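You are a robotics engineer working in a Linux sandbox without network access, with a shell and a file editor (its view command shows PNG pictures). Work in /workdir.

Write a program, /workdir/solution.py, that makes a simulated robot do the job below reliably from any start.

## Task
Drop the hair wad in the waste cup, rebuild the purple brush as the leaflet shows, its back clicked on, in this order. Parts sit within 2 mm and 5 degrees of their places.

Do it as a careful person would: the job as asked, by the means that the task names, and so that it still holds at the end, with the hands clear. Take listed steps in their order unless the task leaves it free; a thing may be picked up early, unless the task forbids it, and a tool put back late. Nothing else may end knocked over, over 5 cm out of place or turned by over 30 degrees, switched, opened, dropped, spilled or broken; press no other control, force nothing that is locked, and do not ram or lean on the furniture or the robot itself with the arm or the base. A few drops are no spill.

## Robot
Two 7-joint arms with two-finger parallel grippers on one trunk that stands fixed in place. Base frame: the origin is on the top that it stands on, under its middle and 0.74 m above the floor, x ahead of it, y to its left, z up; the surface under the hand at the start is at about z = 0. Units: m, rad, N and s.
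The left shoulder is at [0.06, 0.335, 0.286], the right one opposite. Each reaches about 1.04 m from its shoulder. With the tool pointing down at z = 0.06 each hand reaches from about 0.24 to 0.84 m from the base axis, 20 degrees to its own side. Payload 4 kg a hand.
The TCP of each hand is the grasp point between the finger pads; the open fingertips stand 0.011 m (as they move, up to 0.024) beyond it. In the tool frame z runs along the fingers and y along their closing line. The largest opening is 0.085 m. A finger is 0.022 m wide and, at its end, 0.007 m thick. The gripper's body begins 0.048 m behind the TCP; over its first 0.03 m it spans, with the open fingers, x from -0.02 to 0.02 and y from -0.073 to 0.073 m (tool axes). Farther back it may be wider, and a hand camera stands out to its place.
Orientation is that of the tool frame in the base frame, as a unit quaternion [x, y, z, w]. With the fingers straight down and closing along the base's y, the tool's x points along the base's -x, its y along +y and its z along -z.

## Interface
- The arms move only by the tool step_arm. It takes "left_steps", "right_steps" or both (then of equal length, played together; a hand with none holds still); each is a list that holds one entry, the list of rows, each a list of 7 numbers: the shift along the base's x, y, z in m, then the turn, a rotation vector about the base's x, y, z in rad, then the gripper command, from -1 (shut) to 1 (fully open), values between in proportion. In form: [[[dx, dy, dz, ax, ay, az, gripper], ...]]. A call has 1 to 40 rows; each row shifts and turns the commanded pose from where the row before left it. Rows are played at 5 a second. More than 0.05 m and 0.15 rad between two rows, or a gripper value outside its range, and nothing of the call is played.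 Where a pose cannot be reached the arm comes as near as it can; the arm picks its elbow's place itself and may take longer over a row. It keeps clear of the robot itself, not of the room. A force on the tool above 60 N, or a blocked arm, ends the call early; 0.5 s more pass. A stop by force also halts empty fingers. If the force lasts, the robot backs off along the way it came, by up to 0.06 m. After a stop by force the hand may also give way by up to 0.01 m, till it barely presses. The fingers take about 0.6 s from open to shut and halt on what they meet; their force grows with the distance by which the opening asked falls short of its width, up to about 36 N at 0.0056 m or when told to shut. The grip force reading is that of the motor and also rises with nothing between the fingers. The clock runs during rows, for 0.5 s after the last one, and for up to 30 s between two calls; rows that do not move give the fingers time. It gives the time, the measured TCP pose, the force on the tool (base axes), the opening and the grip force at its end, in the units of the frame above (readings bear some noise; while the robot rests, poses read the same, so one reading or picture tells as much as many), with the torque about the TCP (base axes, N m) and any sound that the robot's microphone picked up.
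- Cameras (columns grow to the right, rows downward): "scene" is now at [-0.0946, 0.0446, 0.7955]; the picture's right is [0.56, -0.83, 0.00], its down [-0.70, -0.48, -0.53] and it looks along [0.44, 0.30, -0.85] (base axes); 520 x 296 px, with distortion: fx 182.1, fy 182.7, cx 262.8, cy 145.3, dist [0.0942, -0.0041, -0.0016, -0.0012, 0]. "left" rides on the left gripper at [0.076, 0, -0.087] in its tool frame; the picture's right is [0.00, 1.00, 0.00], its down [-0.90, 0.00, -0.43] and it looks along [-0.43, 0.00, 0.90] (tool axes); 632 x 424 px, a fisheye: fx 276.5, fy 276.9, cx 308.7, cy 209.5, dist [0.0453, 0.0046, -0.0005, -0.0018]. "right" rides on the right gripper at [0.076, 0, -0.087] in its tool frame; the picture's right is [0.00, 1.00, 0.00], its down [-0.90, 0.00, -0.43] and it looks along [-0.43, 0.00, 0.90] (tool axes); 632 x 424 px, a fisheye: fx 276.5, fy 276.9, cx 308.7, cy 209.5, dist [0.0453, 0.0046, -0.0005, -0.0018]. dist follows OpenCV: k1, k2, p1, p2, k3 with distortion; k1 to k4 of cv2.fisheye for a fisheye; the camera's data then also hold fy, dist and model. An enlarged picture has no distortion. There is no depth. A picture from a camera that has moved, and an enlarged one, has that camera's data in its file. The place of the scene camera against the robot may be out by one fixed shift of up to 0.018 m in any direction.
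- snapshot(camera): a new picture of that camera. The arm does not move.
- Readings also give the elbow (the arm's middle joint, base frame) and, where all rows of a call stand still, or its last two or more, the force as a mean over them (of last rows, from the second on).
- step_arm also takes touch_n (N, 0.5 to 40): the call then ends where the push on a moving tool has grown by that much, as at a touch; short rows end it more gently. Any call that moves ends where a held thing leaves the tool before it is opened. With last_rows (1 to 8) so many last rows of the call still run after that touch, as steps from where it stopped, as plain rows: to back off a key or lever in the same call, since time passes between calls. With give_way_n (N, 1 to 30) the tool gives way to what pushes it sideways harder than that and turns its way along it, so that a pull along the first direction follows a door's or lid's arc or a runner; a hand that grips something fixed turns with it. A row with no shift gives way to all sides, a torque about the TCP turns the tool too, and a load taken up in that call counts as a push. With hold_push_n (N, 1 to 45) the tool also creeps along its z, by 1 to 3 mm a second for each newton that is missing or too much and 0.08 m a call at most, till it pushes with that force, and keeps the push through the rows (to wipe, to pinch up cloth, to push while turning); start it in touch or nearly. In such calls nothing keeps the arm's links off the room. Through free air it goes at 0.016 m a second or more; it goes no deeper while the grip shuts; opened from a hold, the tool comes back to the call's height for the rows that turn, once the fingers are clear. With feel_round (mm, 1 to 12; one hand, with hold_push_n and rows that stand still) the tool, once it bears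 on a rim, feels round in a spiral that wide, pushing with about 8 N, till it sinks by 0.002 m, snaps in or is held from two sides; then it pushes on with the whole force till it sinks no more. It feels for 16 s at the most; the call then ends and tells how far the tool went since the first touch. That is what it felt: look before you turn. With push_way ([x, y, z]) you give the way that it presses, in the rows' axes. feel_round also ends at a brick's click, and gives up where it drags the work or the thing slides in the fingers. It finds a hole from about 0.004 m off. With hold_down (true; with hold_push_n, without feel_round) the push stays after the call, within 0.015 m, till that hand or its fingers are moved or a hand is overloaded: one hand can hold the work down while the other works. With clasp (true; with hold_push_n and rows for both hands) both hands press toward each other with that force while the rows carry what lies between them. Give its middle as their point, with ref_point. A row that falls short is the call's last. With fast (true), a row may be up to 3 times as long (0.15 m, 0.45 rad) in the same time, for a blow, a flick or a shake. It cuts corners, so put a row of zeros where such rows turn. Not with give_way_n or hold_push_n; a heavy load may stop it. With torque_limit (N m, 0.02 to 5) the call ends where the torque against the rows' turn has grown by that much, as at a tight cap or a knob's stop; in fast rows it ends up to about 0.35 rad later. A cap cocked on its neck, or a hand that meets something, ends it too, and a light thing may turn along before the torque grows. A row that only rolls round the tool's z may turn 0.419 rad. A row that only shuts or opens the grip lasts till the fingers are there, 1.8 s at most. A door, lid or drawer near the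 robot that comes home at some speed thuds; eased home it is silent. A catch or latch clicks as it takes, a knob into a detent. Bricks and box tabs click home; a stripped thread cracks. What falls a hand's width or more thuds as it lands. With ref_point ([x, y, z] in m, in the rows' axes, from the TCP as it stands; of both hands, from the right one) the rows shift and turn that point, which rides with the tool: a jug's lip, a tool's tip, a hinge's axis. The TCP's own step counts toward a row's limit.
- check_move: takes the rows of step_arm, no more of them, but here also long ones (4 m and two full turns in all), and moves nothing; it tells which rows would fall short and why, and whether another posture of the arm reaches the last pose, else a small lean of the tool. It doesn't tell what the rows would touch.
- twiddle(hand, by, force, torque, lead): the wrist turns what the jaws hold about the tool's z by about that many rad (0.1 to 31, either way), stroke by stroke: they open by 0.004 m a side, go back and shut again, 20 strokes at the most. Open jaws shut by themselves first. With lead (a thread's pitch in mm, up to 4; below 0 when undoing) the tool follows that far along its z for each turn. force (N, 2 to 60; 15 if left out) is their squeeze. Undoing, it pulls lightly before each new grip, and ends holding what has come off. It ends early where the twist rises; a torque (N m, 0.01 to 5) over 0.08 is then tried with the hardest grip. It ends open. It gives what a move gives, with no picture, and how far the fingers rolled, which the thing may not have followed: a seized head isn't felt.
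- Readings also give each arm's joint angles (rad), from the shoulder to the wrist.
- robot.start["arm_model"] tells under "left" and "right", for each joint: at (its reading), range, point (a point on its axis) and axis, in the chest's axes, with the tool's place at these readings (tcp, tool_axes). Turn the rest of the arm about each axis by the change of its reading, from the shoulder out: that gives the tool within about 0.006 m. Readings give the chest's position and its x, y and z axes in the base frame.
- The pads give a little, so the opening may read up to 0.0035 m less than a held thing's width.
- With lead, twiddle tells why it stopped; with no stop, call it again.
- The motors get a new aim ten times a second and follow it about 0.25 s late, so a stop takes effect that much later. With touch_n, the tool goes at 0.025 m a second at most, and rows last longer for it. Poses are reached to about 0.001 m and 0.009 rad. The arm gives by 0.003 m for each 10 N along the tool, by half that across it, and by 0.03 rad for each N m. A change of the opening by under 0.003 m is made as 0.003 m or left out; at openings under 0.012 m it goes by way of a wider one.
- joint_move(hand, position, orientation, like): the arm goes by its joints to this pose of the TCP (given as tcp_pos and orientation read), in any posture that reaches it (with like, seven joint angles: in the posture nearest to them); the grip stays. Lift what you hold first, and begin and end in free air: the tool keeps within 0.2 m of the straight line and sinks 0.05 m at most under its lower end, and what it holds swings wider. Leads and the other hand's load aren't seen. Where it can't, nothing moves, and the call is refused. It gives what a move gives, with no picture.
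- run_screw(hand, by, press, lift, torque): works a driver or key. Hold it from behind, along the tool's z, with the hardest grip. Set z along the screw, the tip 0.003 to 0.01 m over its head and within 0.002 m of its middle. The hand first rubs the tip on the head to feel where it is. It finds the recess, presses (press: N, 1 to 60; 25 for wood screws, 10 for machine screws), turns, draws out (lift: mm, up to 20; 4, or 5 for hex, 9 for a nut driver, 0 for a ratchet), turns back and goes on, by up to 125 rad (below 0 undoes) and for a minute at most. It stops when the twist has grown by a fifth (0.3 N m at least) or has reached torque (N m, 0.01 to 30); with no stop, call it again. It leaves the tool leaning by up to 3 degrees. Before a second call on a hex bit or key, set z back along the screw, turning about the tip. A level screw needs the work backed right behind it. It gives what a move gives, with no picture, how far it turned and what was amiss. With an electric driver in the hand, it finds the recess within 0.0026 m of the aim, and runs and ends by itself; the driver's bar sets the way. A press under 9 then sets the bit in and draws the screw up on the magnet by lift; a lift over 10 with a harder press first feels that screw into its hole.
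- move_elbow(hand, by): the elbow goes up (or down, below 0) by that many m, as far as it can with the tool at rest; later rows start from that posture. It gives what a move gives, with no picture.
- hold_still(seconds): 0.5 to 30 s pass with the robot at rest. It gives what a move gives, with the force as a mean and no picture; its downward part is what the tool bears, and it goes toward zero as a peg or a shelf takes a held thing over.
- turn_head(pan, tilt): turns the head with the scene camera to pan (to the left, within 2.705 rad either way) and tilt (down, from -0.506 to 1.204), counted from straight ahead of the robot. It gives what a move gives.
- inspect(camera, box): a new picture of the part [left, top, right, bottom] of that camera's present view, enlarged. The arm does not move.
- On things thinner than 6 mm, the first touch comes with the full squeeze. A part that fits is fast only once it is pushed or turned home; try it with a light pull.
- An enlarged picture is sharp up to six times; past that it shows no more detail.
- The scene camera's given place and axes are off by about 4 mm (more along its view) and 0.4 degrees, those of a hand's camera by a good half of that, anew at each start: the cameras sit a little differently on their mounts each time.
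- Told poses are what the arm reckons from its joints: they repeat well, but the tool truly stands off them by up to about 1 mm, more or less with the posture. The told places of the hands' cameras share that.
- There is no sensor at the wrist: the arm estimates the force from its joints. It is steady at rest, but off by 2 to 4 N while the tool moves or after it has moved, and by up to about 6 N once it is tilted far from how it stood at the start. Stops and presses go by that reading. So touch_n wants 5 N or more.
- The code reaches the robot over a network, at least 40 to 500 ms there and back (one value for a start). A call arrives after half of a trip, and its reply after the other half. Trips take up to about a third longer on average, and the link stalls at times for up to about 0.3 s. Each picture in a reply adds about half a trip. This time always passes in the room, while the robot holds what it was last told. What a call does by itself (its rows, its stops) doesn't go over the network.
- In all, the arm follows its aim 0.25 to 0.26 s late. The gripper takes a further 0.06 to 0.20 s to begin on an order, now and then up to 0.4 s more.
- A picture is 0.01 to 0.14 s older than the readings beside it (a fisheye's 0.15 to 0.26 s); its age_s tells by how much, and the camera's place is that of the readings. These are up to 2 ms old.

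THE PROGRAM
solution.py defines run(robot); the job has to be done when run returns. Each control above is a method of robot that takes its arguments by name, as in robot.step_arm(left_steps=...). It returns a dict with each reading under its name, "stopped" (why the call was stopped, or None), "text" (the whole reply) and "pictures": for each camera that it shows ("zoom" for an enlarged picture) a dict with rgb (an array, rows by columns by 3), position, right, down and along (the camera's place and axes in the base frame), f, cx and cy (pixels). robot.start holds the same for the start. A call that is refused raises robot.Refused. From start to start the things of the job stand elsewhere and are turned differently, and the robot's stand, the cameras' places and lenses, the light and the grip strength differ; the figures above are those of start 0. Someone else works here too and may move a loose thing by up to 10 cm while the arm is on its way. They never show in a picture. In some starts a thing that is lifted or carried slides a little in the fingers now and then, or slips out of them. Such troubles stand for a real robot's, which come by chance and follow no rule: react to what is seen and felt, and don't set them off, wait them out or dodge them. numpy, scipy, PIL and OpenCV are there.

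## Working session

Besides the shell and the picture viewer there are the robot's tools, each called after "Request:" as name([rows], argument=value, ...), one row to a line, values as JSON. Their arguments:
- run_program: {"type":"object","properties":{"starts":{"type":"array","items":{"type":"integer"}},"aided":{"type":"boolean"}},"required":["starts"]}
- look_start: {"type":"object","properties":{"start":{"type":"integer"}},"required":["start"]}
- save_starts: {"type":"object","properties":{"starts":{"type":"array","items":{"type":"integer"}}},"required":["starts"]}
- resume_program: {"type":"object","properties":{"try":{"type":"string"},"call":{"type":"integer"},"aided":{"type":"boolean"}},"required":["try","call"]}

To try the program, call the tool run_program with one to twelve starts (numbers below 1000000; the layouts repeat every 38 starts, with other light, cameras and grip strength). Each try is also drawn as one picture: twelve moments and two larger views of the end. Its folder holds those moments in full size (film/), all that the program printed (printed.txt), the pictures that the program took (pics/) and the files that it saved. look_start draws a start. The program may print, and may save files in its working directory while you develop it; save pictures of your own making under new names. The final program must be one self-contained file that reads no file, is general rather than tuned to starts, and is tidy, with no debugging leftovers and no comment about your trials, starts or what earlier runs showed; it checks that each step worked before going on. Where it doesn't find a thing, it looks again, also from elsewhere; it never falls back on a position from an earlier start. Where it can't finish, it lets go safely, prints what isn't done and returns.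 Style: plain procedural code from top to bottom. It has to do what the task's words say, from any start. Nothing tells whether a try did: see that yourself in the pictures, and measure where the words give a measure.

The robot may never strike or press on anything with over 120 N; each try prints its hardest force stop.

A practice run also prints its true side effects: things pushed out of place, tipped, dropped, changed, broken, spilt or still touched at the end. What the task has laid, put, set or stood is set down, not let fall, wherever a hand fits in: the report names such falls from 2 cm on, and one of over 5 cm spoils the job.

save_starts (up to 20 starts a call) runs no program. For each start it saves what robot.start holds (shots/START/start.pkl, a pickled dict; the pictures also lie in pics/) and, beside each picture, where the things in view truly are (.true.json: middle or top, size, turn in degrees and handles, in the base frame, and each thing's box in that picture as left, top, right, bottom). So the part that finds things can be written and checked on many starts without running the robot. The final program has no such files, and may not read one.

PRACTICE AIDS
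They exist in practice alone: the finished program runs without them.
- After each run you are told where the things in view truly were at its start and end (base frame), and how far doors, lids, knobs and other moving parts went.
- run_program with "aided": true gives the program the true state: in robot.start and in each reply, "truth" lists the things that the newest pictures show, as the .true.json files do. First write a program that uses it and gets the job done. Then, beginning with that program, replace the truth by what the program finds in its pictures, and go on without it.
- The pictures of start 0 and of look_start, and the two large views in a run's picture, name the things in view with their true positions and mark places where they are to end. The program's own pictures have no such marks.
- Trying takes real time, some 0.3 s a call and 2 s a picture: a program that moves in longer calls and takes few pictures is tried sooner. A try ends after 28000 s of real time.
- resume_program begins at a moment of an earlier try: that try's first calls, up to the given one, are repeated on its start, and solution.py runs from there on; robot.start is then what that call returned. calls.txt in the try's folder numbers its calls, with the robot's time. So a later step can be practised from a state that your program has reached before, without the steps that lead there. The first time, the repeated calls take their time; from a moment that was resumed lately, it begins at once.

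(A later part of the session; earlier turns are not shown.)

```bash
cd /workdir && cat src/b2_comb.py src/c_plan.py src/d_wad.py
```

```text
def grid(along, down):
    """Points in the plane of a row, from its middle."""
    return np.array([[x, 0.0, z] for x in along for z in down])


def stripe_maps(picture, near, known):
    """A picture with maps of its fine relief and of its stripes, these as complex numbers with twice the
    angle across them. The stripes of known things, given as (corners, direction), are left out."""
    millimetre = 0.001 * picture["f"] / np.linalg.norm(near - picture["position"])
    light = np.log(picture["rgb"].min(2) + 8.0)
    fine, coarse, broad = [gaussian_filter(light, size * millimetre) for size in (0.3, 0.8, 2.5)]
    slope = (np.gradient(fine - coarse, axis=1) + 1j * np.gradient(fine - coarse, axis=0)) * millimetre
    stripes = gaussian_filter(slope ** 2 / (np.abs(slope) ** 2 + 0.0006), millimetre)
    for corners, direction in known:
        if within(camera_pose(picture), corners)[:, 2].min() > 0.05:
            area = cv2.fillConvexPoly(np.zeros(light.shape), cv2.convexHull(np.int32(project(picture, corners))), 1)
            u, v = project(picture, corners.mean(0) + 0.001 * direction) - project(picture, corners.mean(0))
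            stripes[(area > 0) & (np.abs(np.angle(stripes / (v - 1j * u) ** 2)) < 0.8)] = 0
    return dict(picture, relief=np.tanh(6 * (fine - broad)), stripes=stripes)


def mean_at(picture, name, poses, points):
    """For each of many poses, the mean of a picture's map over some of its points."""
    pixels = project(picture, poses[0][:, None] + points @ poses[1].transpose(0, 2, 1))
    return map_coordinates(picture[name], [pixels[..., 1], pixels[..., 0]], order=1).mean(1)


def rate_stripes(picture, poses):
    """How well a picture's stripes agree with the pins, and with the spine, of rows at many poses."""
    def agreement(points, axis):
        across = (project(picture, poses[0] + 0.001 * poses[1][:, :, axis]) - project(picture, poses[0])) @ [1j, -1]
        return (mean_at(picture, "stripes", poses, points) * np.exp(-2j * np.angle(across))).real

    pins = agreement(grid(np.linspace(-0.036, 0.036, 8), (-0.0125, -0.0015, 0.0095)), 2)
    beyond = agreement(np.r_[grid((-0.042, 0.042), (-0.005, 0.005)), grid(np.linspace(-0.03, 0.03, 4), [-0.0185])], 2)
    return pins - 0.3 * np.maximum(beyond, 0), agreement(grid(np.linspace(-0.038, 0.038, 8), [0.015]), 0)


def rate_relief(picture, poses):
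    """How much lighter a picture is on the pins, and on the spine, of rows at many poses than beside them."""
    places, heights = np.arange(-10, 11) * 0.0037, (-0.0135, -0.0025, 0.0085)
    pins, gaps, beyond, spine = [mean_at(picture, "relief", poses, points) for points in (
        grid(places, heights), grid(places[1:] - 0.00185, heights),
        np.r_[grid(places, [-0.017]), grid((-0.0407, 0.0407), (-0.01, -0.005, 0.0, 0.005))],
        grid(np.linspace(-0.04, 0.04, 12), [0.014]))]
    return (pins - gaps) / 2 - 0.3 * np.maximum(beyond, 0), spine


def evolve(pictures, rate, poses, spread, rounds):
    """Improve many poses of a row by trial: the best are copied with ever smaller random changes.
    Gives the poses, the best one first, and how well its pins show."""
    random = np.random.default_rng(0)
    for shrink in 0.85 ** np.arange(rounds):
        rays = poses[0] - np.array([[picture["position"]] for picture in pictures])
        facing = np.abs(np.sum(poses[1][:, :, 1] * rays, 2)) / np.linalg.norm(rays, axis=2)
        pins, spine = np.moveaxis([rate(picture, poses) for picture in pictures], 1, 0)
        best = np.argsort(-np.sum(facing * pins + 0.3 * spine, 0) / np.sum(facing + 0.3, 0))[np.arange(2000) % 100]
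        change = random.normal(size=(2000, 6)) * spread * shrink * (random.random((2000, 6)) < 0.5)
        change[:100] = 0
        poses = poses[0][best] + (poses[1][best] @ change[:, :3, None])[..., 0], poses[1][best] @ turn(change[:, 3:])
    return poses, np.average(pins[:, best[0]], weights=facing[:, best[0]])


def loose_row(pictures, near, known):
    """The pose of the middle of a pin row that lies any way round within 8 cm of a point, or None."""
    guesses = np.random.default_rng(0).uniform(-1, 1, (20000, 6)) * [0.08, 0.08, 0.025, np.pi, 0.3, np.pi]
    for _ in range(3):
        maps = [stripe_maps(picture, near, known) for picture in pictures]
        poses = near + guesses[:, :3], Rotation.from_euler("ZYX", guesses[:, 3:]).as_matrix()
        poses, _ = evolve(maps, rate_stripes, poses, [0.012, 0.008, 0.008, 0.5, 0.2, 0.2], 16)
        poses, contrast = evolve(maps, rate_relief, poses, [0.003, 0.001, 0.001, 0.06, 0.03, 0.03], 12)
        pose = poses[0][0], poses[1][0]
        return pose, contrast
# ---------------------------------------------------------------- the table and what is on it

def floor(points):
    """The height of the frame, the board or the table under these points."""
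    if "frame" not in SEEN:
        return BOARD_TOP
    x, y, _ = np.moveaxis(within(SEEN["frame"], points), -1, 0)
    return np.select([slab(x, y, 0.049, 0.029), slab(x, y + 0.055, 0.35, 0.12, -0.0445)], [0.04, BOARD_TOP], 0.0)


def holder(index):
    """The pose of the middle of a row that stands in a holder, with x pointing away from the frame."""
    return nudged(SEEN["frame"], np.array([0.0355 - 0.042 * index, -0.107, -0.0125, 0, 0, -np.pi / 2]))


def handle():
    return shifted(SEEN["frame"], SEEN["frame"][1] @ [-0.115, 0.0, 0.003]), (0.066, 0.015, 0.009)


def obstacles(name):
    """Boxes (pose, half sizes) round the fixtures, and round the loose things other than this one."""
    frame = SEEN["frame"]
    boxes = [((at(frame, middle), frame[1]), half) for middle, half in [
        ([0.0, 0.0, -0.09], (1.0, 1.0, 0.05)),                      # the table
        ([-0.0445, -0.055, -0.04], (0.35, 0.12, 0.012)),            # the board
        ([0.0, 0.0, -0.014], (0.055, 0.034, 0.014)),                # the cradle
        ([-0.13, 0.0, -0.014], (0.016, 0.021, 0.017)),              # the handle's rest
        ([-0.05, -0.44, 0.0], (0.3, 0.2, 0.05))]]                   # the foot of the leaflet
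    boxes += [(shifted(holder(index), -0.0155 * UP), (0.0425, 0.0055, 0.013)) for index in range(10)]
    boxes += [(holder(index), HALF["row"]) for index in STOCK] + [handle()]
    return boxes + [(pose, HALF[other]) for other, pose in SEEN.items() if other in HALF and other != name]


def gap(points, boxes):
    """The least distance of each set of points from boxes; below zero inside one."""
    return np.min([np.max(np.abs(within(pose, points)) - half, axis=-1).min(-1) for pose, half in boxes], axis=0)


def block(half, count=9):
    """A grid of points that fills a box."""
    return np.stack(np.meshgrid(*[np.linspace(-1, 1, n) for n in (count, count, 3)]), -1).reshape(-1, 3) * half


# ---------------------------------------------------------------- moving about and looking round

def route(hand, pose, height):
    """The stops on the way to a pose: up to a height, across, and down."""
    return [shifted(end, UP * (height - end[0][2])) for end in (tcp(hand), pose) if end[0][2] < height - 0.002] + [pose]


def travel(robot, hand, pose, height=0.13):
    if not go(robot, hand, *route(hand, pose, height)):
        why = NOW["stopped"]
        go(robot, hand, shifted(tcp(hand), 0.03 * UP))
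        raise Setback(why)


def rest(robot, hand):
    if np.linalg.norm(tcp(hand)[0] - REST[hand]) > 0.02:
        travel(robot, hand, (REST[hand], leaning(0)), 0.16)


def viewpoint(pose, lean, distance):
    """The left tool's pose that shows a thing clear of the fingers, from as near as the arm gets."""
    R = pose[1] @ leaning(lean)
    for far in np.arange(distance, 0.4, 0.01):
        tool = pose[0] - R @ (CAMERA + far * np.array([-0.26, 0.0, 0.966])), R
        if reachable("left", tool):
            return far, tool
    return np.inf, None


def go_to_view(robot, pose, distance, yaws=(0, 180), leans=(0, 15, -15, 30)):
    """Bring the left camera over a thing, from the best of these sides and with the best of these leans."""
    options = [(*viewpoint((pose[0], pose[1] @ yawed(yaw)), lean, distance), lean) for yaw in yaws for lean in leans]
    _, tool, _ = min(options, key=lambda option: option[0] + 0.0015 * abs(option[2]))
    if tool is None:
        raise Setback("the left hand can't get a view")
    rest(robot, "right")
    travel(robot, "left", tool)


def survey(robot, names, spots=((0.335, 0.47), (0.335, 0.12), (0.4, 0.7), (0.45, -0.1), (0.27, 0.3), (0.45, 0.3))):
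    """Look over the table from above, from one spot after another, till these things are seen."""
    for x, y in spots:
        missing = [name for name in names if name not in SEEN]
        if not missing:
            return
        rest(robot, "right")
        travel(robot, "left", (np.array([x, y, 0.27]), leaning(0)))
        picture = look(robot)
        for name in missing:
            pose = search(picture, name, np.array([x, y, 0.0]), 0.3)
            if pose is not None:
                SEEN[name] = pose
    missing = [name for name in names if name not in SEEN]
    if missing:
        raise Setback("not found: " + ", ".join(missing))


def find(robot, name, distance=0.2):
    """Look at a thing from close by, following it if it is not where it was."""
    survey(robot, [name])
    for _ in range(3):
        before = SEEN[name]
        go_to_view(robot, (before[0], yawed(yaw_of(before[1]))), distance)
        picture = look(robot)
        if name == "cushion" and "back" in SEEN:
            SEEN["back"] = search(picture, "back", before[0], 0.13) or SEEN["back"]
        pose = search(picture, name, before[0], 0.13)
        if pose is None:
            break
        SEEN[name] = pose
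        if np.linalg.norm((pose[0] - before[0])[:2]) < 0.025:
            return pose
    del SEEN[name]
    raise Setback(f"lost sight of the {name}")


def find_in_depth(robot, name, distance):
    """As find; where the thing overlaps others, views from both its sides give its height and slope."""
    level = find(robot, name, distance)
    if gap(at(level, block(HALF[name], 21) * [0.9, 0.4, 0] + 0.004 * UP), obstacles(name)) > 0:
        return level
    eyes, rays, normals = [], [], []
    for yaws in (90, 60, 120), (-90, -60, -120):
        go_to_view(robot, level, distance, yaws, [10])
        picture = look(robot)
        pose = search(picture, name, level[0], 0.06)
        if pose is None:
            return level
        eyes.append(camera_pose(picture)[0])
        rays.append(pose[0] - eyes[-1])
        normals.append(np.cross(rays[-1], pose[1][:, 0]))
    lengths = np.linalg.lstsq(np.c_[rays[0], -rays[1]], eyes[1] - eyes[0], rcond=None)[0]
    along = unit(np.cross(*normals))
    along *= np.sign(along @ level[1][:, 0])
    across = unit(np.cross(UP, along))
    SEEN[name] = np.mean(eyes + lengths[:, None] * rays, axis=0), np.c_[along, across, np.cross(along, across)]
    return SEEN[name]


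def calibrate(robot):
    """Find how the left camera sits on its mount, from views of the frame all round."""
    frame, pictures = SEEN["frame"], []
    for yaw, lean, distance, aside in (180, -10, 0.18, 0.0), (-90, 15, 0.17, -0.085), (-90, 15, 0.17, 0.085), (0, LEAN, 0.15, 0.0):
        tool = viewpoint((at(frame, [aside, 0.0, 0.0]), frame[1] @ yawed(yaw)), lean, distance)[1]
        if tool is not None:
            travel(robot, "left", tool, 0.1)
            pictures.append(look_closely(robot, at(frame, block((0.06, 0.04, 0.0)))))
    pose, mount, share = fit(pictures, "frame", frame, [0.01, 0.01, 0.0003, 0.001, 0.001, 0.05],
                             (0.006, 0.004, 0.002, 0.001, 0.001), np.array([0.003] * 3 + [0.004] * 3))
    if share < 0.6:
        del SEEN["frame"]
        raise Setback("the views of the frame don't agree")
    SEEN["frame"], MOUNT[:] = pose, mount


def free_spot(robot):
    """A bare place on the table beside the board, long enough for the brush, that both hands reach."""
    beside = at(SEEN["frame"], [-0.5, -0.18, 0.0]) * [1, 1, 0]
    rest(robot, "right")
    travel(robot, "left", (beside + [-0.03, 0.03, 0.27], leaning(0)))
    picture = look(robot)
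    for x, y in sorted(product(np.arange(-0.08, 0.1, 0.02), np.arange(-0.12, 0.03, 0.02)), key=np.linalg.norm):
        spot = beside + [x, y, 0.0]
        area = spot + block((0.13, 0.07, 0.0), 30)
        pixels = project(picture, area)[None].astype(np.float32)
        littered = cv2.remap(tint_map(picture, "litter"), pixels, None, cv2.INTER_LINEAR) * in_view(picture, pixels)
        far_end = spot + [0.08, 0.0, 0.05], leaning(0)
        if littered.mean() < 0.004 and not floor(area).any() and reachable("left", far_end):
            return spot
    raise Setback("no free place on the table")


# ---------------------------------------------------------------- taking and putting down

def fingertip(opening):
    """How far the fingertips stand beyond the TCP."""
    return np.sqrt(0.057 ** 2 - (opening / 2 - 0.0063) ** 2) - 0.033


def hand_points(opening):
    """Points in the tool frame on the fingers, which thicken away from their tips, the knuckles and the camera."""
    fingers = [[x, side * (opening / 2 + y * (0.007 + 0.45 * back)), fingertip(opening) - back] for x, side, y, back in product(
        np.linspace(-0.011, 0.011, 5), (-1, 1), (0.0, 0.5, 1.0), (0.0, 0.008, 0.018, 0.03, 0.045))]
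    knuckles = product((-0.02, 0.02), np.linspace(-1, 1, 5) * (0.056 + 0.2 * opening), [-0.055])
    return np.array([*fingers, *knuckles, *product([0.1], (-0.02, 0.02), [-0.085])])


def gripping(pose, point, lean, width):
    """The tool's pose with its fingertips, shut on this width, at a point of a thing."""
    R = pose[1] @ leaning(lean)
    return at(pose, point) - R[:, 2] * fingertip(width), R


def has_way(robot, hand, tool):
    """Whether the robot's own joints and body let a hand travel to a grasp."""
    poses = path(hand, route(hand, backed(tool, 0.04), 0.13), 0.04)
    rows = rows_along(poses[:-1:3] + [poses[-1], tool])
    return "every row is in reach" in robot.check_move(**steps(hand, rows))["text"]


def best_grasp(robot, name, grasps):
    """The best of these grasps that is in reach and leaves room for the hand, or None."""
    grasps = [grasp for grasp in grasps if all(reachable(grasp.hand, backed(grasp.tool, back)) for back in (0.0, 0.04))]
    shapes = {grasp.opening: hand_points(grasp.opening) for grasp in grasps}
    boxes, ranked = obstacles(name), []
    for grasp in grasps:
        points = at(grasp.tool, shapes[grasp.opening] - np.array([0.0, 0.008, 0.02, 0.035])[:, None, None] * UP)
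        room = np.min(gap(points, boxes) + [grasp.slack, 0, 0, 0])
        misses = sum(np.abs(at(grasp.tool, 0.04 * np.eye(3)) - at(tool, 0.04 * np.eye(3))).max() < 0.015 for tool in MISSED)
        if room > 0.001:
            ranked.append(grasp._replace(cost=grasp.cost + 500 * max(0.0, 0.008 - room) + 1.5 * misses))
    ranked.sort(key=lambda grasp: grasp.cost)
    return next((grasp for grasp in ranked[:40] if has_way(robot, grasp.hand, grasp.tool)), None)


def holds(hand):
    return HELD[hand].widths[0] < NOW[hand + "_gripper_width"] < HELD[hand].widths[1]


def let_go(robot, hand, opening):
    HELD.pop(hand, None)
    grip(robot, hand, opening)
    go(robot, hand, backed(tcp(hand), 0.045), step=0.015)


def close_on(robot, grasp):
    """Come down along the fingers and grip."""
    hand, tool = grasp.hand, grasp.tool
    grip(robot, hand, grasp.opening)
    travel(robot, hand, backed(tool, 0.04), min(tcp(hand)[0][2], 0.13))
    go(robot, hand, tool, step=0.005, touch_n=7)
    if within(tool, tcp(hand)[0])[2] > -max(0.004, grasp.slack):
        HELD[hand] = grasp
        grip(robot, hand, 0.0)
        if holds(hand):
            return
    MISSED.append(tool)
    let_go(robot, hand, grasp.opening)
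    raise Setback(f"the {hand} hand missed its grip")


def take(robot, name, pose, grasps):
    """Grip a thing with the best of these grasps; gives the hand, and the thing's pose in its tool frame."""
    grasp = best_grasp(robot, name, grasps)
    if grasp is None:
        raise Setback(f"no room to grip the {name}")
    close_on(robot, grasp)
    return grasp.hand, relative(tcp(grasp.hand), pose)


def lift(robot, hand, name, pose):
    """Lift a gripped thing, drawing it out first where it lies under the handle."""
    (bar, half), points = handle(), at(pose, block(HALF[name], 21))
    low = points[points[:, 2] < bar[0][2] - half[2]]
    if len(low) and gap(low * [1, 1, 0] + bar[0] * UP, [(bar, half)]) < 0.003:
        nearest = at(bar, [np.clip(within(bar, pose[0])[0], -half[0], half[0]), 0, 0])
        raised = shifted(tcp(hand), 0.002 * UP)
        go(robot, hand, raised, shifted(raised, 0.025 * unit((pose[0] - nearest) * [1, 1, 0])), step=0.005, touch_n=8)
    go(robot, hand, shifted(tcp(hand), 0.03 * UP), step=0.01)


def carry(robot, hand, name, pose, height):
    """Travel with a thing in the hand; it counts as unseen from here on."""
    SEEN.pop(name, None)
    if holds(hand):
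        travel(robot, hand, pose, height)
    if not holds(hand):
        raise Setback(f"the {name} slipped out")


def set_down(robot, hand, tool):
    """Lower what is held to about a tool pose, till it touches, and let go."""
    if go(robot, hand, shifted(tool, 0.012 * UP), step=0.005, touch_n=8):
        go(robot, hand, shifted(tool, -0.012 * UP), step=0.002, touch_n=6)
    let_go(robot, hand, HELD[hand].opening)


def put_back(robot):
    """Set down whatever the hands still hold where they took it."""
    for hand, grasp in list(HELD.items()):
        if grip(robot, hand, 0.0) > grasp.widths[0] / 2:
            go(robot, hand, *route(hand, shifted(grasp.tool, 0.04 * UP), 0.11))
            set_down(robot, hand, grasp.tool)
        HELD.pop(hand, None)


# ---------------------------------------------------------------- the hair wad

def neck_grasp(hand, brush, offset, lean, opening, flipped):
    """A grasp on the yellow brush's handle, some way along it from the neck."""
    point = at(brush, NECK + [offset, 0.0, 0.00016 * abs(lean) - 0.009])
    tool = gripping((point, reversed_(brush)[1] if flipped else brush[1]), np.zeros(3), lean, 0.02)
    return Grasp(40 * abs(offset) + abs(lean) / 15 + 30 * (0.05 - opening) + flipped, hand, tool, opening, GRIPS["brush"])


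def move_brush(robot, brush, goal):
    """Carry the yellow brush by its handle to a pose."""
    ways = product(np.arange(-8, 3) * 0.01, (0, 15, -15), (0.05, 0.036), (False, True))
    _, held = take(robot, "brush", brush, [neck_grasp("left", brush, *way) for way in ways])
    there = carrying(held, goal)
    lift(robot, "left", "brush", brush)
    carry(robot, "left", "brush", shifted(there, 0.03 * UP), 0.095)
    set_down(robot, "left", there)
    SEEN["brush"] = goal


def wad_on(robot, brush):
    return match(look(robot), "wad", at(brush, WAD_ON_BRUSH), 0.025, [yaw_of(brush[1])], 0.002)[0] > LOOKS["wad"][1]


def pull_wad(robot, brush):
    """The right hand holds the brush down while the left lifts the wad off it."""
    travel(robot, "left", (at(brush, [0.12, 0.1, 0.15]), leaning(0)))
    close_on(robot, neck_grasp("right", brush, 0.0, 25, 0.05, True))
    try:
        tool = gripping(brush, WAD_ON_BRUSH * [1, 1, 0] + 0.014 * UP, 0, 0.049)
        close_on(robot, Grasp(0, "left", tool, 0.085, GRIPS["wad"]))
        go(robot, "left", shifted(tool, 0.05 * UP), step=0.005)
    finally:
        let_go(robot, "right", 0.05)
        rest(robot, "right")


def take_loose_wad(robot):
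    wad = find_in_depth(robot, "wad", 0.22)
    take(robot, "wad", wad, [
        Grasp(abs(lean) / 15 + 50 * abs(offset), "left", gripping(end, [offset, 0, -0.009], lean, 0.049), opening, GRIPS["wad"], 0.006)
        for end, lean, offset, opening in product((wad, reversed_(wad)), (0, 15, -15, 30, -30), (0.0, 0.02, -0.02), (0.08, 0.065))])
    lift(robot, "left", "wad", wad)


def wad_in_cup(robot):
    cup = find(robot, "cup")
    picture = look(robot)
    pixels = project(picture, cup[0] - 0.03 * UP + block((0.025, 0.025, 0.0), 20))[None].astype(np.float32)
    return cv2.remap(tint_map(picture, "blue"), pixels, None, cv2.INTER_LINEAR).mean() < 0.6


def drop_wad(robot):
    carry(robot, "left", "wad", shifted(tcp("left"), 0.01 * UP), 0.0)
    cup = find(robot, "cup", 0.22)
    tool = np.r_[cup[0][:2], floor(cup[0]) + 0.078], tcp("left")[1]
    carry(robot, "left", "wad", shifted(tool, 0.03 * UP), 0.12)
    go(robot, "left", tool, step=0.005, touch_n=6)
    let_go(robot, "left", 0.065)


def bin_wad(robot, home):
    """One go at getting the wad, from wherever it is, into the cup. Notes the brush's own place."""
    brush = find_in_depth(robot, "brush", 0.26)
    parked = home and floor(brush[0]) == 0 and abs(yaw_of(brush[1])) < 20 and tilt_of(brush[1]) == 0
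    if not parked and wad_on(robot, brush):
        spot = free_spot(robot)
        brush = find_in_depth(robot, "brush", 0.26)
        home[:] = home or [brush]
        move_brush(robot, brush, (spot + UP * LOOKS["brush"][0], np.eye(3)))
        brush, parked = find(robot, "brush", 0.26), True
    if parked and wad_on(robot, brush):
        pull_wad(robot, brush)
        drop_wad(robot)
    elif not wad_in_cup(robot):
        take_loose_wad(robot)
        drop_wad(robot)
    if not wad_in_cup(robot):
        raise Setback("the wad is not in the cup")


def return_brush(robot, home):
    for moved in (False, True) if home else ():
        brush = find_in_depth(robot, "brush", 0.26)
        if np.linalg.norm((brush[0] - home[0][0])[:2]) < 0.02 and brush[1][:, 0] @ home[0][1][:, 0] > 0.97:
            return
        if moved:
            raise Setback("the yellow brush is not back in its place")
        move_brush(robot, brush, home[0])
```

```bash
cd /workdir && cat src/e_parts.py src/f_rows.py src/g_main.py src/dev.py src/xdrop.py src/xmain.py; cat tools/mock.py
```

```text
# ---------------------------------------------------------------- the cushion and the back

def measure(robot, name, guess, doubt, rounds=1):
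    """A thing's full pose from one enlarged picture, or None where its edges don't fit."""
    picture = look_closely(robot, at(guess, block((0.06, 0.04, 0.008))))
    if "left" in HELD:
        picture["squeezed"] = NOW["left_gripper_width"]
    for _ in range(rounds):
        guess, _, share = fit([picture], name, guess, doubt)
    return guess if share > 0.55 else None


def lying(robot, name):
    """The pose of a part that lies about, maybe tilted over an edge."""
    pose = measure(robot, name, find(robot, name, 0.17), [0.01, 0.01, 0.02, 0.3, 0.3, 0.1], 2)
    if pose is None:
        raise Setback(f"the {name} is not clear to see")
    underside = at(pose, block(HALF[name]) * [0.9, 0.8, 0] - UP * HALF[name][2])
    hover = np.min(underside[:, 2] - floor(underside))
    SEEN[name] = shifted(pose, -hover * UP) if abs(hover) < 0.004 else pose
    return SEEN[name]


def part_grasps(name, pose, hands, leans, offsets, margins):
    height, width = {"cushion": 0.0035, "back": -0.001}[name], 2 * HALF[name][1]
    return [Grasp(abs(lean) / 20 + 50 * abs(offset) + 100 * (0.016 - margin), hand,
                  gripping(end, [offset, 0, height + 0.00015 * max(0, abs(lean) - LEAN)], lean, width), width + margin, GRIPS[name])
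            for hand, end, lean, offset, margin in product(hands, (pose, reversed_(pose)), leans, offsets, margins)]


def lay_out(robot, name):
    """Lay a part level on the free table, lengthwise as the frame lies, with whichever hand gets at it."""
    spot = free_spot(robot) + UP * HALF[name][2], SEEN["frame"][1]
    pose = lying(robot, name)
    rest(robot, "left")
    grasps = part_grasps(name, pose, ("left", "right"), np.arange(-4, 3) * 12, np.arange(-3, 4) * 0.012, (0.016, 0.008))
    hand, held = take(robot, name, pose, grasps)
    there = max((carrying(held, end) for end in (spot, reversed_(spot))), key=lambda tool: reachable(hand, tool))
    lift(robot, hand, name, pose)
    carry(robot, hand, name, shifted(there, 0.03 * UP), 0.1)
    set_down(robot, hand, there)
    SEEN[name] = spot


def take_part(robot, name):
    """Get a part into the left hand, held as it is to be put in; gives its pose in the tool frame."""
    for _ in range(2):
        pose = lying(robot, name)
        grasp = best_grasp(robot, name, part_grasps(name, pose, ["left"], [LEAN], [0.0], [0.016]))
        if grasp is not None and tilt_of(pose[1]) < 5:
            close_on(robot, grasp)
            pose = pose if pose[1][:, 0] @ grasp.tool[1][:, 0] > 0 else reversed_(pose)
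            held = relative(tcp("left"), pose)
            lift(robot, "left", name, pose)
            return held
        lay_out(robot, name)
    raise Setback(f"the {name} does not lie so that the left hand can take it")


def in_hand(held):
    """The pose of a thing that has this pose in the left tool's frame."""
    return at(tcp("left"), held[0]), tcp("left")[1] @ held[1]


def in_reach(tool):
    """A pose of the left tool, raised as far as its wrist needs."""
    while reach("left", tool) < NEAREST + 0.004:
        tool = shifted(tool, 0.005 * UP)
    return tool


def steady(robot, tool):
    """Bring the left tool to a pose as exactly as the arm allows."""
    for _ in range(5):
        go(robot, "left", tool, step=0.01)
        ends = [[-0.04, 0, 0.045], [0.04, 0, 0.045]]
        if np.abs(at(tcp("left"), ends) - at(tool, ends))[:, :2].max() < 0.0006:
            return


def sink(robot, name, tool, rise, slack):
    """Lower what the left hand holds from a height straight to a tool pose; where it is caught more
    than a slack short of that, try again a little to either side. Tells whether it got there."""
    for x, y in (0, 0), (0, 0), (0, 0.7), (0, -0.7), (1.2, 0), (-1.2, 0), (0, 1.2), (0, -1.2):
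        aside = shifted(tool, SEEN["frame"][1] @ [x / 1000, y / 1000, 0])
        steady(robot, shifted(aside, rise * UP))
        go(robot, "left", aside, step=0.002, touch_n=7)
        if not holds("left"):
            raise Setback(f"the {name} slipped out")
        if tcp("left")[0][2] - tool[0][2] < slack:
            return True
    return False


def put_in(robot, name, held, seat):
    """Bring the part in the left hand to its seat on the frame and let go."""
    aside = in_reach(carrying(held, shifted(seat, SEEN["frame"][1] @ [0.0, 0.088, 0.04])))
    for _ in range(2):
        carry(robot, "left", name, aside, 0.105)
        pose = measure(robot, name, in_hand(held), [0.003, 0.001, 0.002, 0.02, 0.05, 0.02])
        held = held if pose is None else relative(tcp("left"), pose)
        tool = carrying(held, seat)
        go(robot, "left", in_reach(shifted(tool, 0.03 * UP)))
        if sink(robot, name, shifted(tool, -0.001 * UP), 0.011, 0.003 if name == "cushion" else 0.006):
            SEEN[name] = seat
            return let_go(robot, "left", 2 * HALF[name][1] + 0.012)
    raise Setback(f"the {name} does not go into its place")


def look_at_frame(robot):
    """An enlarged picture of the frame, between the open fingers."""
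    grip(robot, "left", 0.085)
    travel(robot, "left", in_reach(gripping(SEEN["frame"], [0.02, 0.0, 0.04], LEAN, 0.05)), 0.0)
    return look_closely(robot, at(SEEN["frame"], block((0.06, 0.04, 0.008))))


def press(robot, point, force):
    """Press straight down on a point with the edge of the shut fingertips."""
    grip(robot, "left", 0.0)
    tool = gripping((point, SEEN["frame"][1]), [-0.0108, 0.0, 0.0023], LEAN, 0.0)
    travel(robot, "left", shifted(tool, 0.015 * UP), 0.0)
    go(robot, "left", shifted(tool, -0.014 * UP), step=0.001, touch_n=force)
    go(robot, "left", shifted(tool, 0.02 * UP), step=0.01)


def cushion_sits(robot):
    """Whether the cushion sits level in the frame; notes its exact place."""
    seat, picture, corners = SEEN["frame"], look_at_frame(robot), block(HALF["cushion"], 2)
    pose, _, share = fit([picture], "cushion", seat, [0.003, 0.003, 0.003, 0.05, 0.05, 0.03], (0.004, 0.002, 0.001))
    SEEN["cushion"] = fit([picture], "cushion", seat, [0.002, 0.002, 0.0002, 0.001, 0.001, 0.02], (0.002, 0.001))[0]
    return share > 0.55 and np.abs(at(pose, corners) - at(seat, corners)).max() < 0.002


def fit_cushion(robot):
    put_in(robot, "cushion", take_part(robot, "cushion"), SEEN["frame"])
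    if not cushion_sits(robot):
        press(robot, at(SEEN["frame"], [0.0, 0.0, 0.008]), 12)
        if not cushion_sits(robot):
            del SEEN["cushion"]
            raise Setback("the cushion does not sit in the frame")


def fit_back(robot):
    seat = shifted(SEEN["frame"], HALF["back"][2] * UP)
    held = take_part(robot, "back")
    SOUNDS.clear()
    put_in(robot, "back", held, seat)
    for x in 0.0, 0.03, -0.03:
        press(robot, at(seat, [x, 0.0, HALF["back"][2]]), 35)
        if any("snap" in sound or "click" in sound for sound in SOUNDS):
            return
    if np.linalg.norm(lying(robot, "back")[0] - seat[0]) > 0.002:
        raise Setback("the back did not click on")


# ---------------------------------------------------------------- the pin rows

def slot(index):
    """The pose of the middle of a row that sits in a slot; the first slot is the nearest to the robot."""
    return shifted(SEEN["cushion"], SEEN["cushion"][1] @ [0.0, 0.0043 * (4.5 - index), -0.0075])


def slot_cover(robot):
    """For each slot how much of its length shows grey. Seen from the side, a row that stands too high
    shows its pins there, and so covers it only in part."""
    grip(robot, "left", 0.012)
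    travel(robot, "left", in_reach(gripping(SEEN["frame"], [-0.02, 0.07, 0.05], LEAN, 0.0)), 0.11)
    picture = look_closely(robot, at(SEEN["frame"], block((0.06, 0.04, 0.008))))
    grey = greyness(sampled(picture, slot(0), np.linspace(-0.037, 0.037, 149), -0.0043 * np.arange(10)))
    return np.mean(grey > 0.5, axis=0)


def take_spine(robot, row):
    """Grip a row by its spine, as it is to be put in; gives its pose in the tool frame."""
    tool = gripping(row, [0.0, 0.0, 0.0105], LEAN, 0.004)
    close_on(robot, Grasp(0, "left", tool, 0.02, GRIPS["row"]))
    reached = within(row, tcp("left")[0] + row[0] - tool[0]) * [1, 0, 1]
    return relative(shifted(tool, row[1] @ reached), row)


def take_row(robot, index):
    """Take the row out of a holder; gives its pose in the tool frame."""
    STOCK.discard(index)
    TRAIL[:] = holder(index)[0]
    grip(robot, "left", 0.02)
    travel(robot, "left", in_reach(gripping(holder(index), [0.02, 0.0, 0.045], LEAN, 0.004)), 0.09)
    row = spine_at(look(robot), holder(index))
    if row is None:
        raise Setback("a pin row is not in its holder")
    held = take_spine(robot, row)
    go(robot, "left", shifted(carrying(held, row), 0.025 * UP), step=0.01)
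    return held


def find_row(robot):
    """The pose of a row that has fallen: looked for where it last was, then all along the board."""
    known = [(at(holder(index), block((0.041, 0.002, 0.009), 2) + 0.0065 * UP), UP) for index in STOCK]
    known.append((at(SEEN["frame"], block((0.049, 0.029, 0.004), 2) + 0.004 * UP), SEEN["frame"][1][:, 0]))
    places = [at(SEEN["frame"], [x, y, 0.0]) for x, y in product(np.arange(0.05, -0.55, -0.11), (0.0, -0.12))]
    grip(robot, "left", 0.085)
    for place in sorted([TRAIL.copy(), *places], key=lambda place: np.linalg.norm(place - TRAIL)):
        near, pictures = np.r_[place[:2], 0.025], []
        for yaw in -120, 0, 120:
            go_to_view(robot, (near, yawed(yaw)), 0.2, (0, 20, -20), [15])
            pictures.append(look_closely(robot, near + block((0.07, 0.07, 0.0))))
        row = loose_row(pictures, near, known)
        if row is not None:
            TRAIL[:] = row[0]
            return row
    raise Setback("not found: a pin row")


def row_grasps(row):
    """Ways for the left hand to grip a fallen row: by its ends, by its faces, or across spine and pins."""
    lengths, grasps = np.arange(-3, 4) * 0.012, []
    kinds = [(0, 2.0, 0.076, 0.085, (0.068, 0.084), grid([0.0], (-0.012, -0.004))),
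             (0, 4.0, 0.082, 0.085, (0.068, 0.084), grid([0.0], (0.004, 0.012))),
             (1, 0.0, 0.003, 0.016, (0.0006, 0.0055), grid(lengths, (-0.012, 0.013))),
             (2, 0.0, 0.031, 0.041, (0.022, 0.035), grid(lengths, [0.0]))]
    for kind, lean, side in product(kinds, product(np.arange(-3, 4) * 0.26, repeat=2), (-1, 1)):
        axis, cost, width, opening, widths, points = kind
        along = -turn([*lean, 0])[:, 2]
        skew = row[1][:, axis] @ along
        if abs(skew) < 0.45:
            closing = side * unit(row[1][:, axis] - skew * along)
            R = np.c_[np.cross(closing, along), closing, along]
            beyond = along * (abs(skew) * width / 2 + 0.005 - fingertip(width))
            grasps += [Grasp(cost + 12 * skew ** 2 + 2 * np.linalg.norm(lean) + 25 * abs(point[0]), "left",
                             (at(row, point) + beyond, R), opening, widths, 0.0075) for point in points]
    return grasps


def lying_flat(held, spot):
    """The left tool's pose that lays a held row on the table at a spot, as flat as may be, its spine to the left."""
    options = []
    for lean, yaw in product((0.0, -0.25, -0.5, 0.25, 0.5), range(0, 360, 10)):
        R = turn([lean, 0, 0]) @ leaning(0) @ yawed(yaw)
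        points = np.r_[at(held, block(HALF["row"], 2)), hand_points(NOW["left_gripper_width"])] @ R.T
        tool = np.r_[(spot - R @ held[0])[:2], -points[:, 2].min()], R
        if reachable("left", tool):
            options.append((0.4 * abs(lean) - (R @ held[1])[1, 2], tool))
    return min(options, key=lambda option: option[0])[1]


def hand_over(robot, row):
    """The right hand lifts a flat row by one end and offers its spine to the left hand."""
    spot = row[0] * [1, 1, 0]
    plate = spot + 0.001 * UP, yawed(np.degrees(np.arctan2(-row[1][0, 2], row[1][1, 2])))
    flat, offered = nudged(plate, np.array([0, 0, 0, -np.pi / 2, 0, 0])), (spot + 0.1 * UP, turn([-np.pi / 4, 0, 0]))
    travel(robot, "left", backed(gripping(offered, np.zeros(3), LEAN, 0.004), 0.2))
    close_on(robot, Grasp(0, "right", gripping(plate, [-0.034, 0.0, -0.004], 0, 0.031), 0.045, (0.027, 0.035), 0.006))
    holding = relative(tcp("right"), flat)
    carry(robot, "right", "row", carrying(holding, offered), 0.07)
    held = take_spine(robot, offered)
    HELD["left"] = HELD["left"]._replace(tool=lying_flat(held, spot))
    let_go(robot, "right", 0.045)
    rest(robot, "right")
    return held


def fetch_row(robot, index):
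    """Get a fallen row into the left hand, held as it is to be put in; gives its pose in the tool frame."""
    spot = free_spot(robot)
    for _ in range(3):
        row = find_row(robot)
        if np.linalg.norm(row[0] - holder(index)[0]) < 0.005 and tilt_of(row[1]) < 15:
            return take_row(robot, index)
        if np.linalg.norm(row[0] - spot) < 0.06 and abs(row[1][2, 1]) > 0.98 and row[1][1, 2] > 0.5:
            return hand_over(robot, row)
        _, held = take(robot, "row", row, row_grasps(row))
        there = lying_flat(held, spot)
        lift(robot, "left", "row", row)
        carry(robot, "left", "row", shifted(there, 0.03 * UP), 0.115)
        set_down(robot, "left", there)
    raise Setback("a fallen pin row does not lie so that the hands can take it")


def measure_row(robot, held):
    """The pose of the held row in the tool frame, as the camera shows it."""
    picture = look_closely(robot, at(in_hand(held), [[0.05, 0.0, -0.0155], [-0.055, 0.0, 0.0155]]))
    pose, scores = fit_ends(picture, in_hand(held))
    return relative(tcp("left"), pose) if np.all(scores > [0.4, 0.15, 0.25]) else held


def put_row(robot, held, seat):
    """Thread the held row's pins into a slot and let it slide home."""
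    for _ in range(2):
        carry(robot, "left", "row", carrying(held, shifted(seat, seat[1] @ [0.0, -0.0018, 0.04])), 0.105)
        held = measure_row(robot, held)
        if sink(robot, "row", shifted(carrying(held, seat), 0.01 * UP), 0.021, 0.005):
            return let_go(robot, "left", 0.012)
    raise Setback("a pin row does not go into its slot")


def fit_row(robot, index, cover):
    """Bring the row of a holder, from wherever it is by now, into the first empty slot."""
    if index not in STOCK:
        cover[:] = slot_cover(robot)
    if np.sum(cover > 0.8) <= index:
        seat = slot(np.argmin(cover > 0.8))
        put_row(robot, take_row(robot, index) if index in STOCK else fetch_row(robot, index), seat)
        cover[:] = slot_cover(robot)
        if np.sum(cover > 0.8) <= index:
            press(robot, at(seat, 0.0155 * UP), 12)
            raise Setback("a pin row did not slide home")


# ---------------------------------------------------------------- the job

def get_ready(robot):
    unfold(robot, "right", (REST["right"], leaning(0)))
    unfold(robot, "left", (np.array([0.335, 0.47, 0.25]), leaning(0)))
    survey(robot, ["frame", "brush", "cup", "cushion", "back"])
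    calibrate(robot)


def persist(robot, step, *arguments):
    """Try a step up to eight times; tells whether it worked."""
    MISSED.clear()
    for _ in range(8):
        try:
            step(robot, *arguments)
            return True
        except (Setback, robot.Refused) as setback:
            print(f"{step.__name__}: {setback}")
            put_back(robot)
    return False


def clear_hands(robot):
    rest(robot, "right")
    rest(robot, "left")


def run(robot):
    NOW.update(robot.start)
    home, cover = [], np.zeros(10)
    job = [("finding the things", get_ready),
           ("dropping the hair wad in the cup", bin_wad, home),
           ("putting the yellow brush back", return_brush, home),
           ("fitting the cushion", fit_cushion),
           *[(f"fitting pin row {index + 1}", fit_row, index, cover) for index in range(10)],
           ("clicking the back on", fit_back)]
    while job and persist(robot, *job[0][1:]):
        job.pop(0)
    persist(robot, clear_hands)
    print("Not done: " + ", ".join(step[0] for step in job) if job else "Done.")

# ======== dev hooks
import json, sys, time, pickle
def _f(p): return None if p is None else '[%.1f %.1f %.1f] y%.1f t%.1f'%(*(p[0]*1000),yaw_of(p[1]),tilt_of(p[1]))
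TRUE={}; WALL={}; PICS=[]
def T(name):
    key={'cushion':'cushion','back':'brush back','brush':'hairbrush','wad':'wad','cup':'cup','frame':'handle','row':'pin row'}[name]
    return [([round(1000*c) for c in t.get('centre',[])],t.get('yaw'),t.get('tilt')) for k,v in TRUE.items() if key in k for t in v]
def near_row(p): return min(T('row'),key=lambda t:np.linalg.norm(np.array(t[0])-1000*p)) if T('row') else None
class Spy:
    def __init__(s,r): s.r=r; s.start=r.start; s.Refused=r.Refused; s.n=0
    def __getattr__(s,k):
        f=getattr(s.r,k)
        def g(**a):
            t0=time.time(); r=f(**a); s.n+=1; WALL[k]=WALL.get(k,0)+time.time()-t0
            if r.get('pictures'):
                d={}
                for t in r.get('truth',[]): d.setdefault(t['name'],[]).append(t)
                for n,v in d.items():
                    if n!="pin row" and n in TRUE and "centre" in v[0] and "centre" in TRUE[n][0] and np.abs(np.array(v[0]["centre"])-TRUE[n][0]["centre"]).max()>0.0015: log("   moved #%d"%s.n,n,TRUE[n][0]['centre'],v[0]['centre'],v[0].get('yaw'),v[0].get('tilt'))
                TRUE.update(d)
            if r.get('heard'): log('  #%d heard'%s.n,r['heard'])
            if r.get('stopped'): log('  #%d stop'%s.n,r['stopped'][:60],r['left_tcp_pos'],r['left_gripper_width'],r['right_tcp_pos'][2])
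            for l in r['text'].split('\n'):
                if 'short' in l.lower() or 'leant' in l.lower(): log('  #%d !!'%s.n,l[:150])
            return r
        return g
LOG=open('log.txt','w')
def log(*a): LOG.write(' '.join(str(x) for x in a)+'\n'); LOG.flush()
def wrap(name,show):
    f=globals()[name]
    def g(*a,**k):
        try: r=f(*a,**k)
        except Setback as e:
            log('#%d SETBACK in'%SPY.n,name,e); raise
        t=show(a,r)
        if t is not None: log('#%d t%.0f'%(SPY.n,NOW['clock']),name,t)
        return r
    g.__name__=name
    globals()[name]=g
LAST=[0]
def _m(a,r):
    LAST[0]=r[0]
wrap('match',_m)
def _keep(a,r):
    pickle.dump(dict({k:v for k,v in r.items() if k!='maps'},mount=MOUNT[r['hand']].copy(),truth=dict(TRUE),seen=dict(SEEN),width=NOW[r['hand']+'_gripper_width'],rgb=cv2.imencode('.png',r['rgb'])[1]),open('p%03d.pkl'%SPY.n,'wb'))
wrap('look',_keep); wrap('look_closely',_keep)
wrap('search',lambda a,r:'%s %s s%.2f T%s'%(a[1],_f(r),LAST[0],T(a[1])[:1] if a[1]!='row' else ''))
wrap('fit',lambda a,r:'%s %s share %.2f %s T%s'%(a[1],_f(r[0]),r[2],np.round(r[1]*1000,1) if len(a[0])>1 else 'guess '+_f(a[2]),T(a[1])[:1]))
def _e(a,r):
    c=at(r[0],[0,0,-.0155])
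    return 'd%s r%s s%s c%s t%.1f T%s'%(np.round(within(a[1],r[0][0])*1000,1),np.round(np.degrees(turn_between(a[1][1],r[0][1])@a[1][1]),1),np.round(r[1],2),np.round(c*1000,1),tilt_of(r[0][1]),near_row(c))
wrap('fit_ends',_e)
wrap('close_on',lambda a,r:'%s %s w%s'%(a[1],_f(tcp(a[1])),NOW[a[1]+'_gripper_width']))
wrap('free_spot',lambda a,r:np.round(r,3))
wrap('wad_on',lambda a,r:'%s %.2f'%(r,LAST[0]))
wrap('wad_in_cup',lambda a,r:'%s T%s'%(r,T('wad')))
wrap('lying',lambda a,r:_f(r))
wrap('spine_at',lambda a,r:'%s T%s'%(_f(r),near_row(a[1][0])))
wrap('slot_cover',lambda a,r:' '.join('%.0f'%(100*x) for x in r)+' '+str([t for t in T('row') if abs(t[0][2]-27)>1 and (abs(t[0][2]-32)>1 or t[2]>2)]))
for _n in 'get_ready bin_wad return_brush fit_cushion fit_row fit_back put_back lay_out sink cushion_sits'.split(): wrap(_n,lambda a,r:str(r))
_run=run
def run(robot):
    global SPY
    SPY=Spy(robot)
    try: _run(SPY)
    finally: log('wall',{k:round(v) for k,v in WALL.items()},'cpu',round(time.process_time())); pickle.dump((SEEN,MOUNT),open('state.pkl','wb'))
def drop_on_way(robot, pose, t, height=0.105, hand='left', opening=0.02):
    here=tcp(hand); way=[shifted(end, UP*(height-end[0][2])) for end in (here,pose) if end[0][2]<height-0.002]+[pose]
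    rows=[]
    for a,b in zip([here]+way,way): rows+=rows_between(hand,a,b,0.04)
    n=int(t*len(rows)); rows=(rows+[np.zeros(6)]*3)[:n+3]
    robot.step_arm(**{hand+'_steps':[[[float(v) for v in r]+[-1.0 if i<n else 2*opening/0.085-1] for i,r in enumerate(rows)]]})
    OPENING[hand]=opening; play(robot,hand,[np.zeros(6)]); TAKEN.pop(hand,None)
def views(robot,hand,near):
    grip(robot,hand,0.085)
    for yaw in (-120,0,120) if hand=='left' else (150,40,-80):
        tool=viewpoint(hand,(near,yawed(yaw)),15,0.2)[1]
        if tool is None: log('no view',yaw); continue
        travel(robot,hand,tool); look_closely(robot,hand,near+block((0.07,0.07,0.0)))
    log('#%d t0 VIEWS'%SPY.n,hand,np.round(near,4).tolist(),[t for t in T('row') if t[2]>2 or abs(t[0][2]-27)>1 and abs(t[0][2]-32)>1])
# ---------------------------------------------------------------- the job

def get_ready(robot):
    unfold(robot, "right", (REST["right"], leaning(0)))
    unfold(robot, "left", (np.array([0.335, 0.47, 0.25]), leaning(0)))
    survey(robot, ["frame", "brush", "cup", "cushion", "back"])
    calibrate(robot)


def persist(robot, step, *arguments):
    """Try a step up to five times; tells whether it worked."""
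    for _ in range(5):
        try:
            step(robot, *arguments)
            return True
        except (Setback, robot.Refused) as setback:
            print(f"{step.__name__}: {setback}")
            put_back(robot)
    return False


def clear_hands(robot):
    rest(robot, "right")
    rest(robot, "left")


# smoke test: replays saved pictures, ideal arm
import sys,os,runpy,pickle,numpy as np
sys.path.insert(0,'/workdir/tools')
from scipy.spatial.transform import Rotation as Rot
os.makedirs('/tmp/mock',exist_ok=True); os.chdir('/tmp/mock')
class R:
    Refused=RuntimeError
    def __init__(s): s.start=pickle.load(open('/workdir/shots/0/start.pkl','rb')); s.d={k:v for k,v in s.start.items() if k!='pictures'}; s.d.update(stopped=None,text='')
    def joint_move(s,hand,position,orientation,like): s.d[hand+'_tcp_pos']=position; s.d[hand+'_orientation']=orientation; return dict(s.d)
    def step_arm(s,**a):
        for h in ('left','right'):
            for r in a.get(h+'_steps',[[]])[0]:
                s.d[h+'_tcp_pos']=np.array(s.d[h+'_tcp_pos'])+r[:3]; s.d[h+'_orientation']=(Rot.from_rotvec(r[3:6])*Rot.from_quat(s.d[h+'_orientation'])).as_quat(); s.d[h+'_gripper_width']=(r[6]+1)*.0425
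        return dict(s.d)
    def snapshot(s,camera): return dict(s.d,pictures=s.start['pictures'])
    def inspect(s,camera,box): return dict(s.d,pictures={'zoom':s.start['pictures'][camera]})
runpy.run_path('/workdir/solution.py')['run'](R())
```

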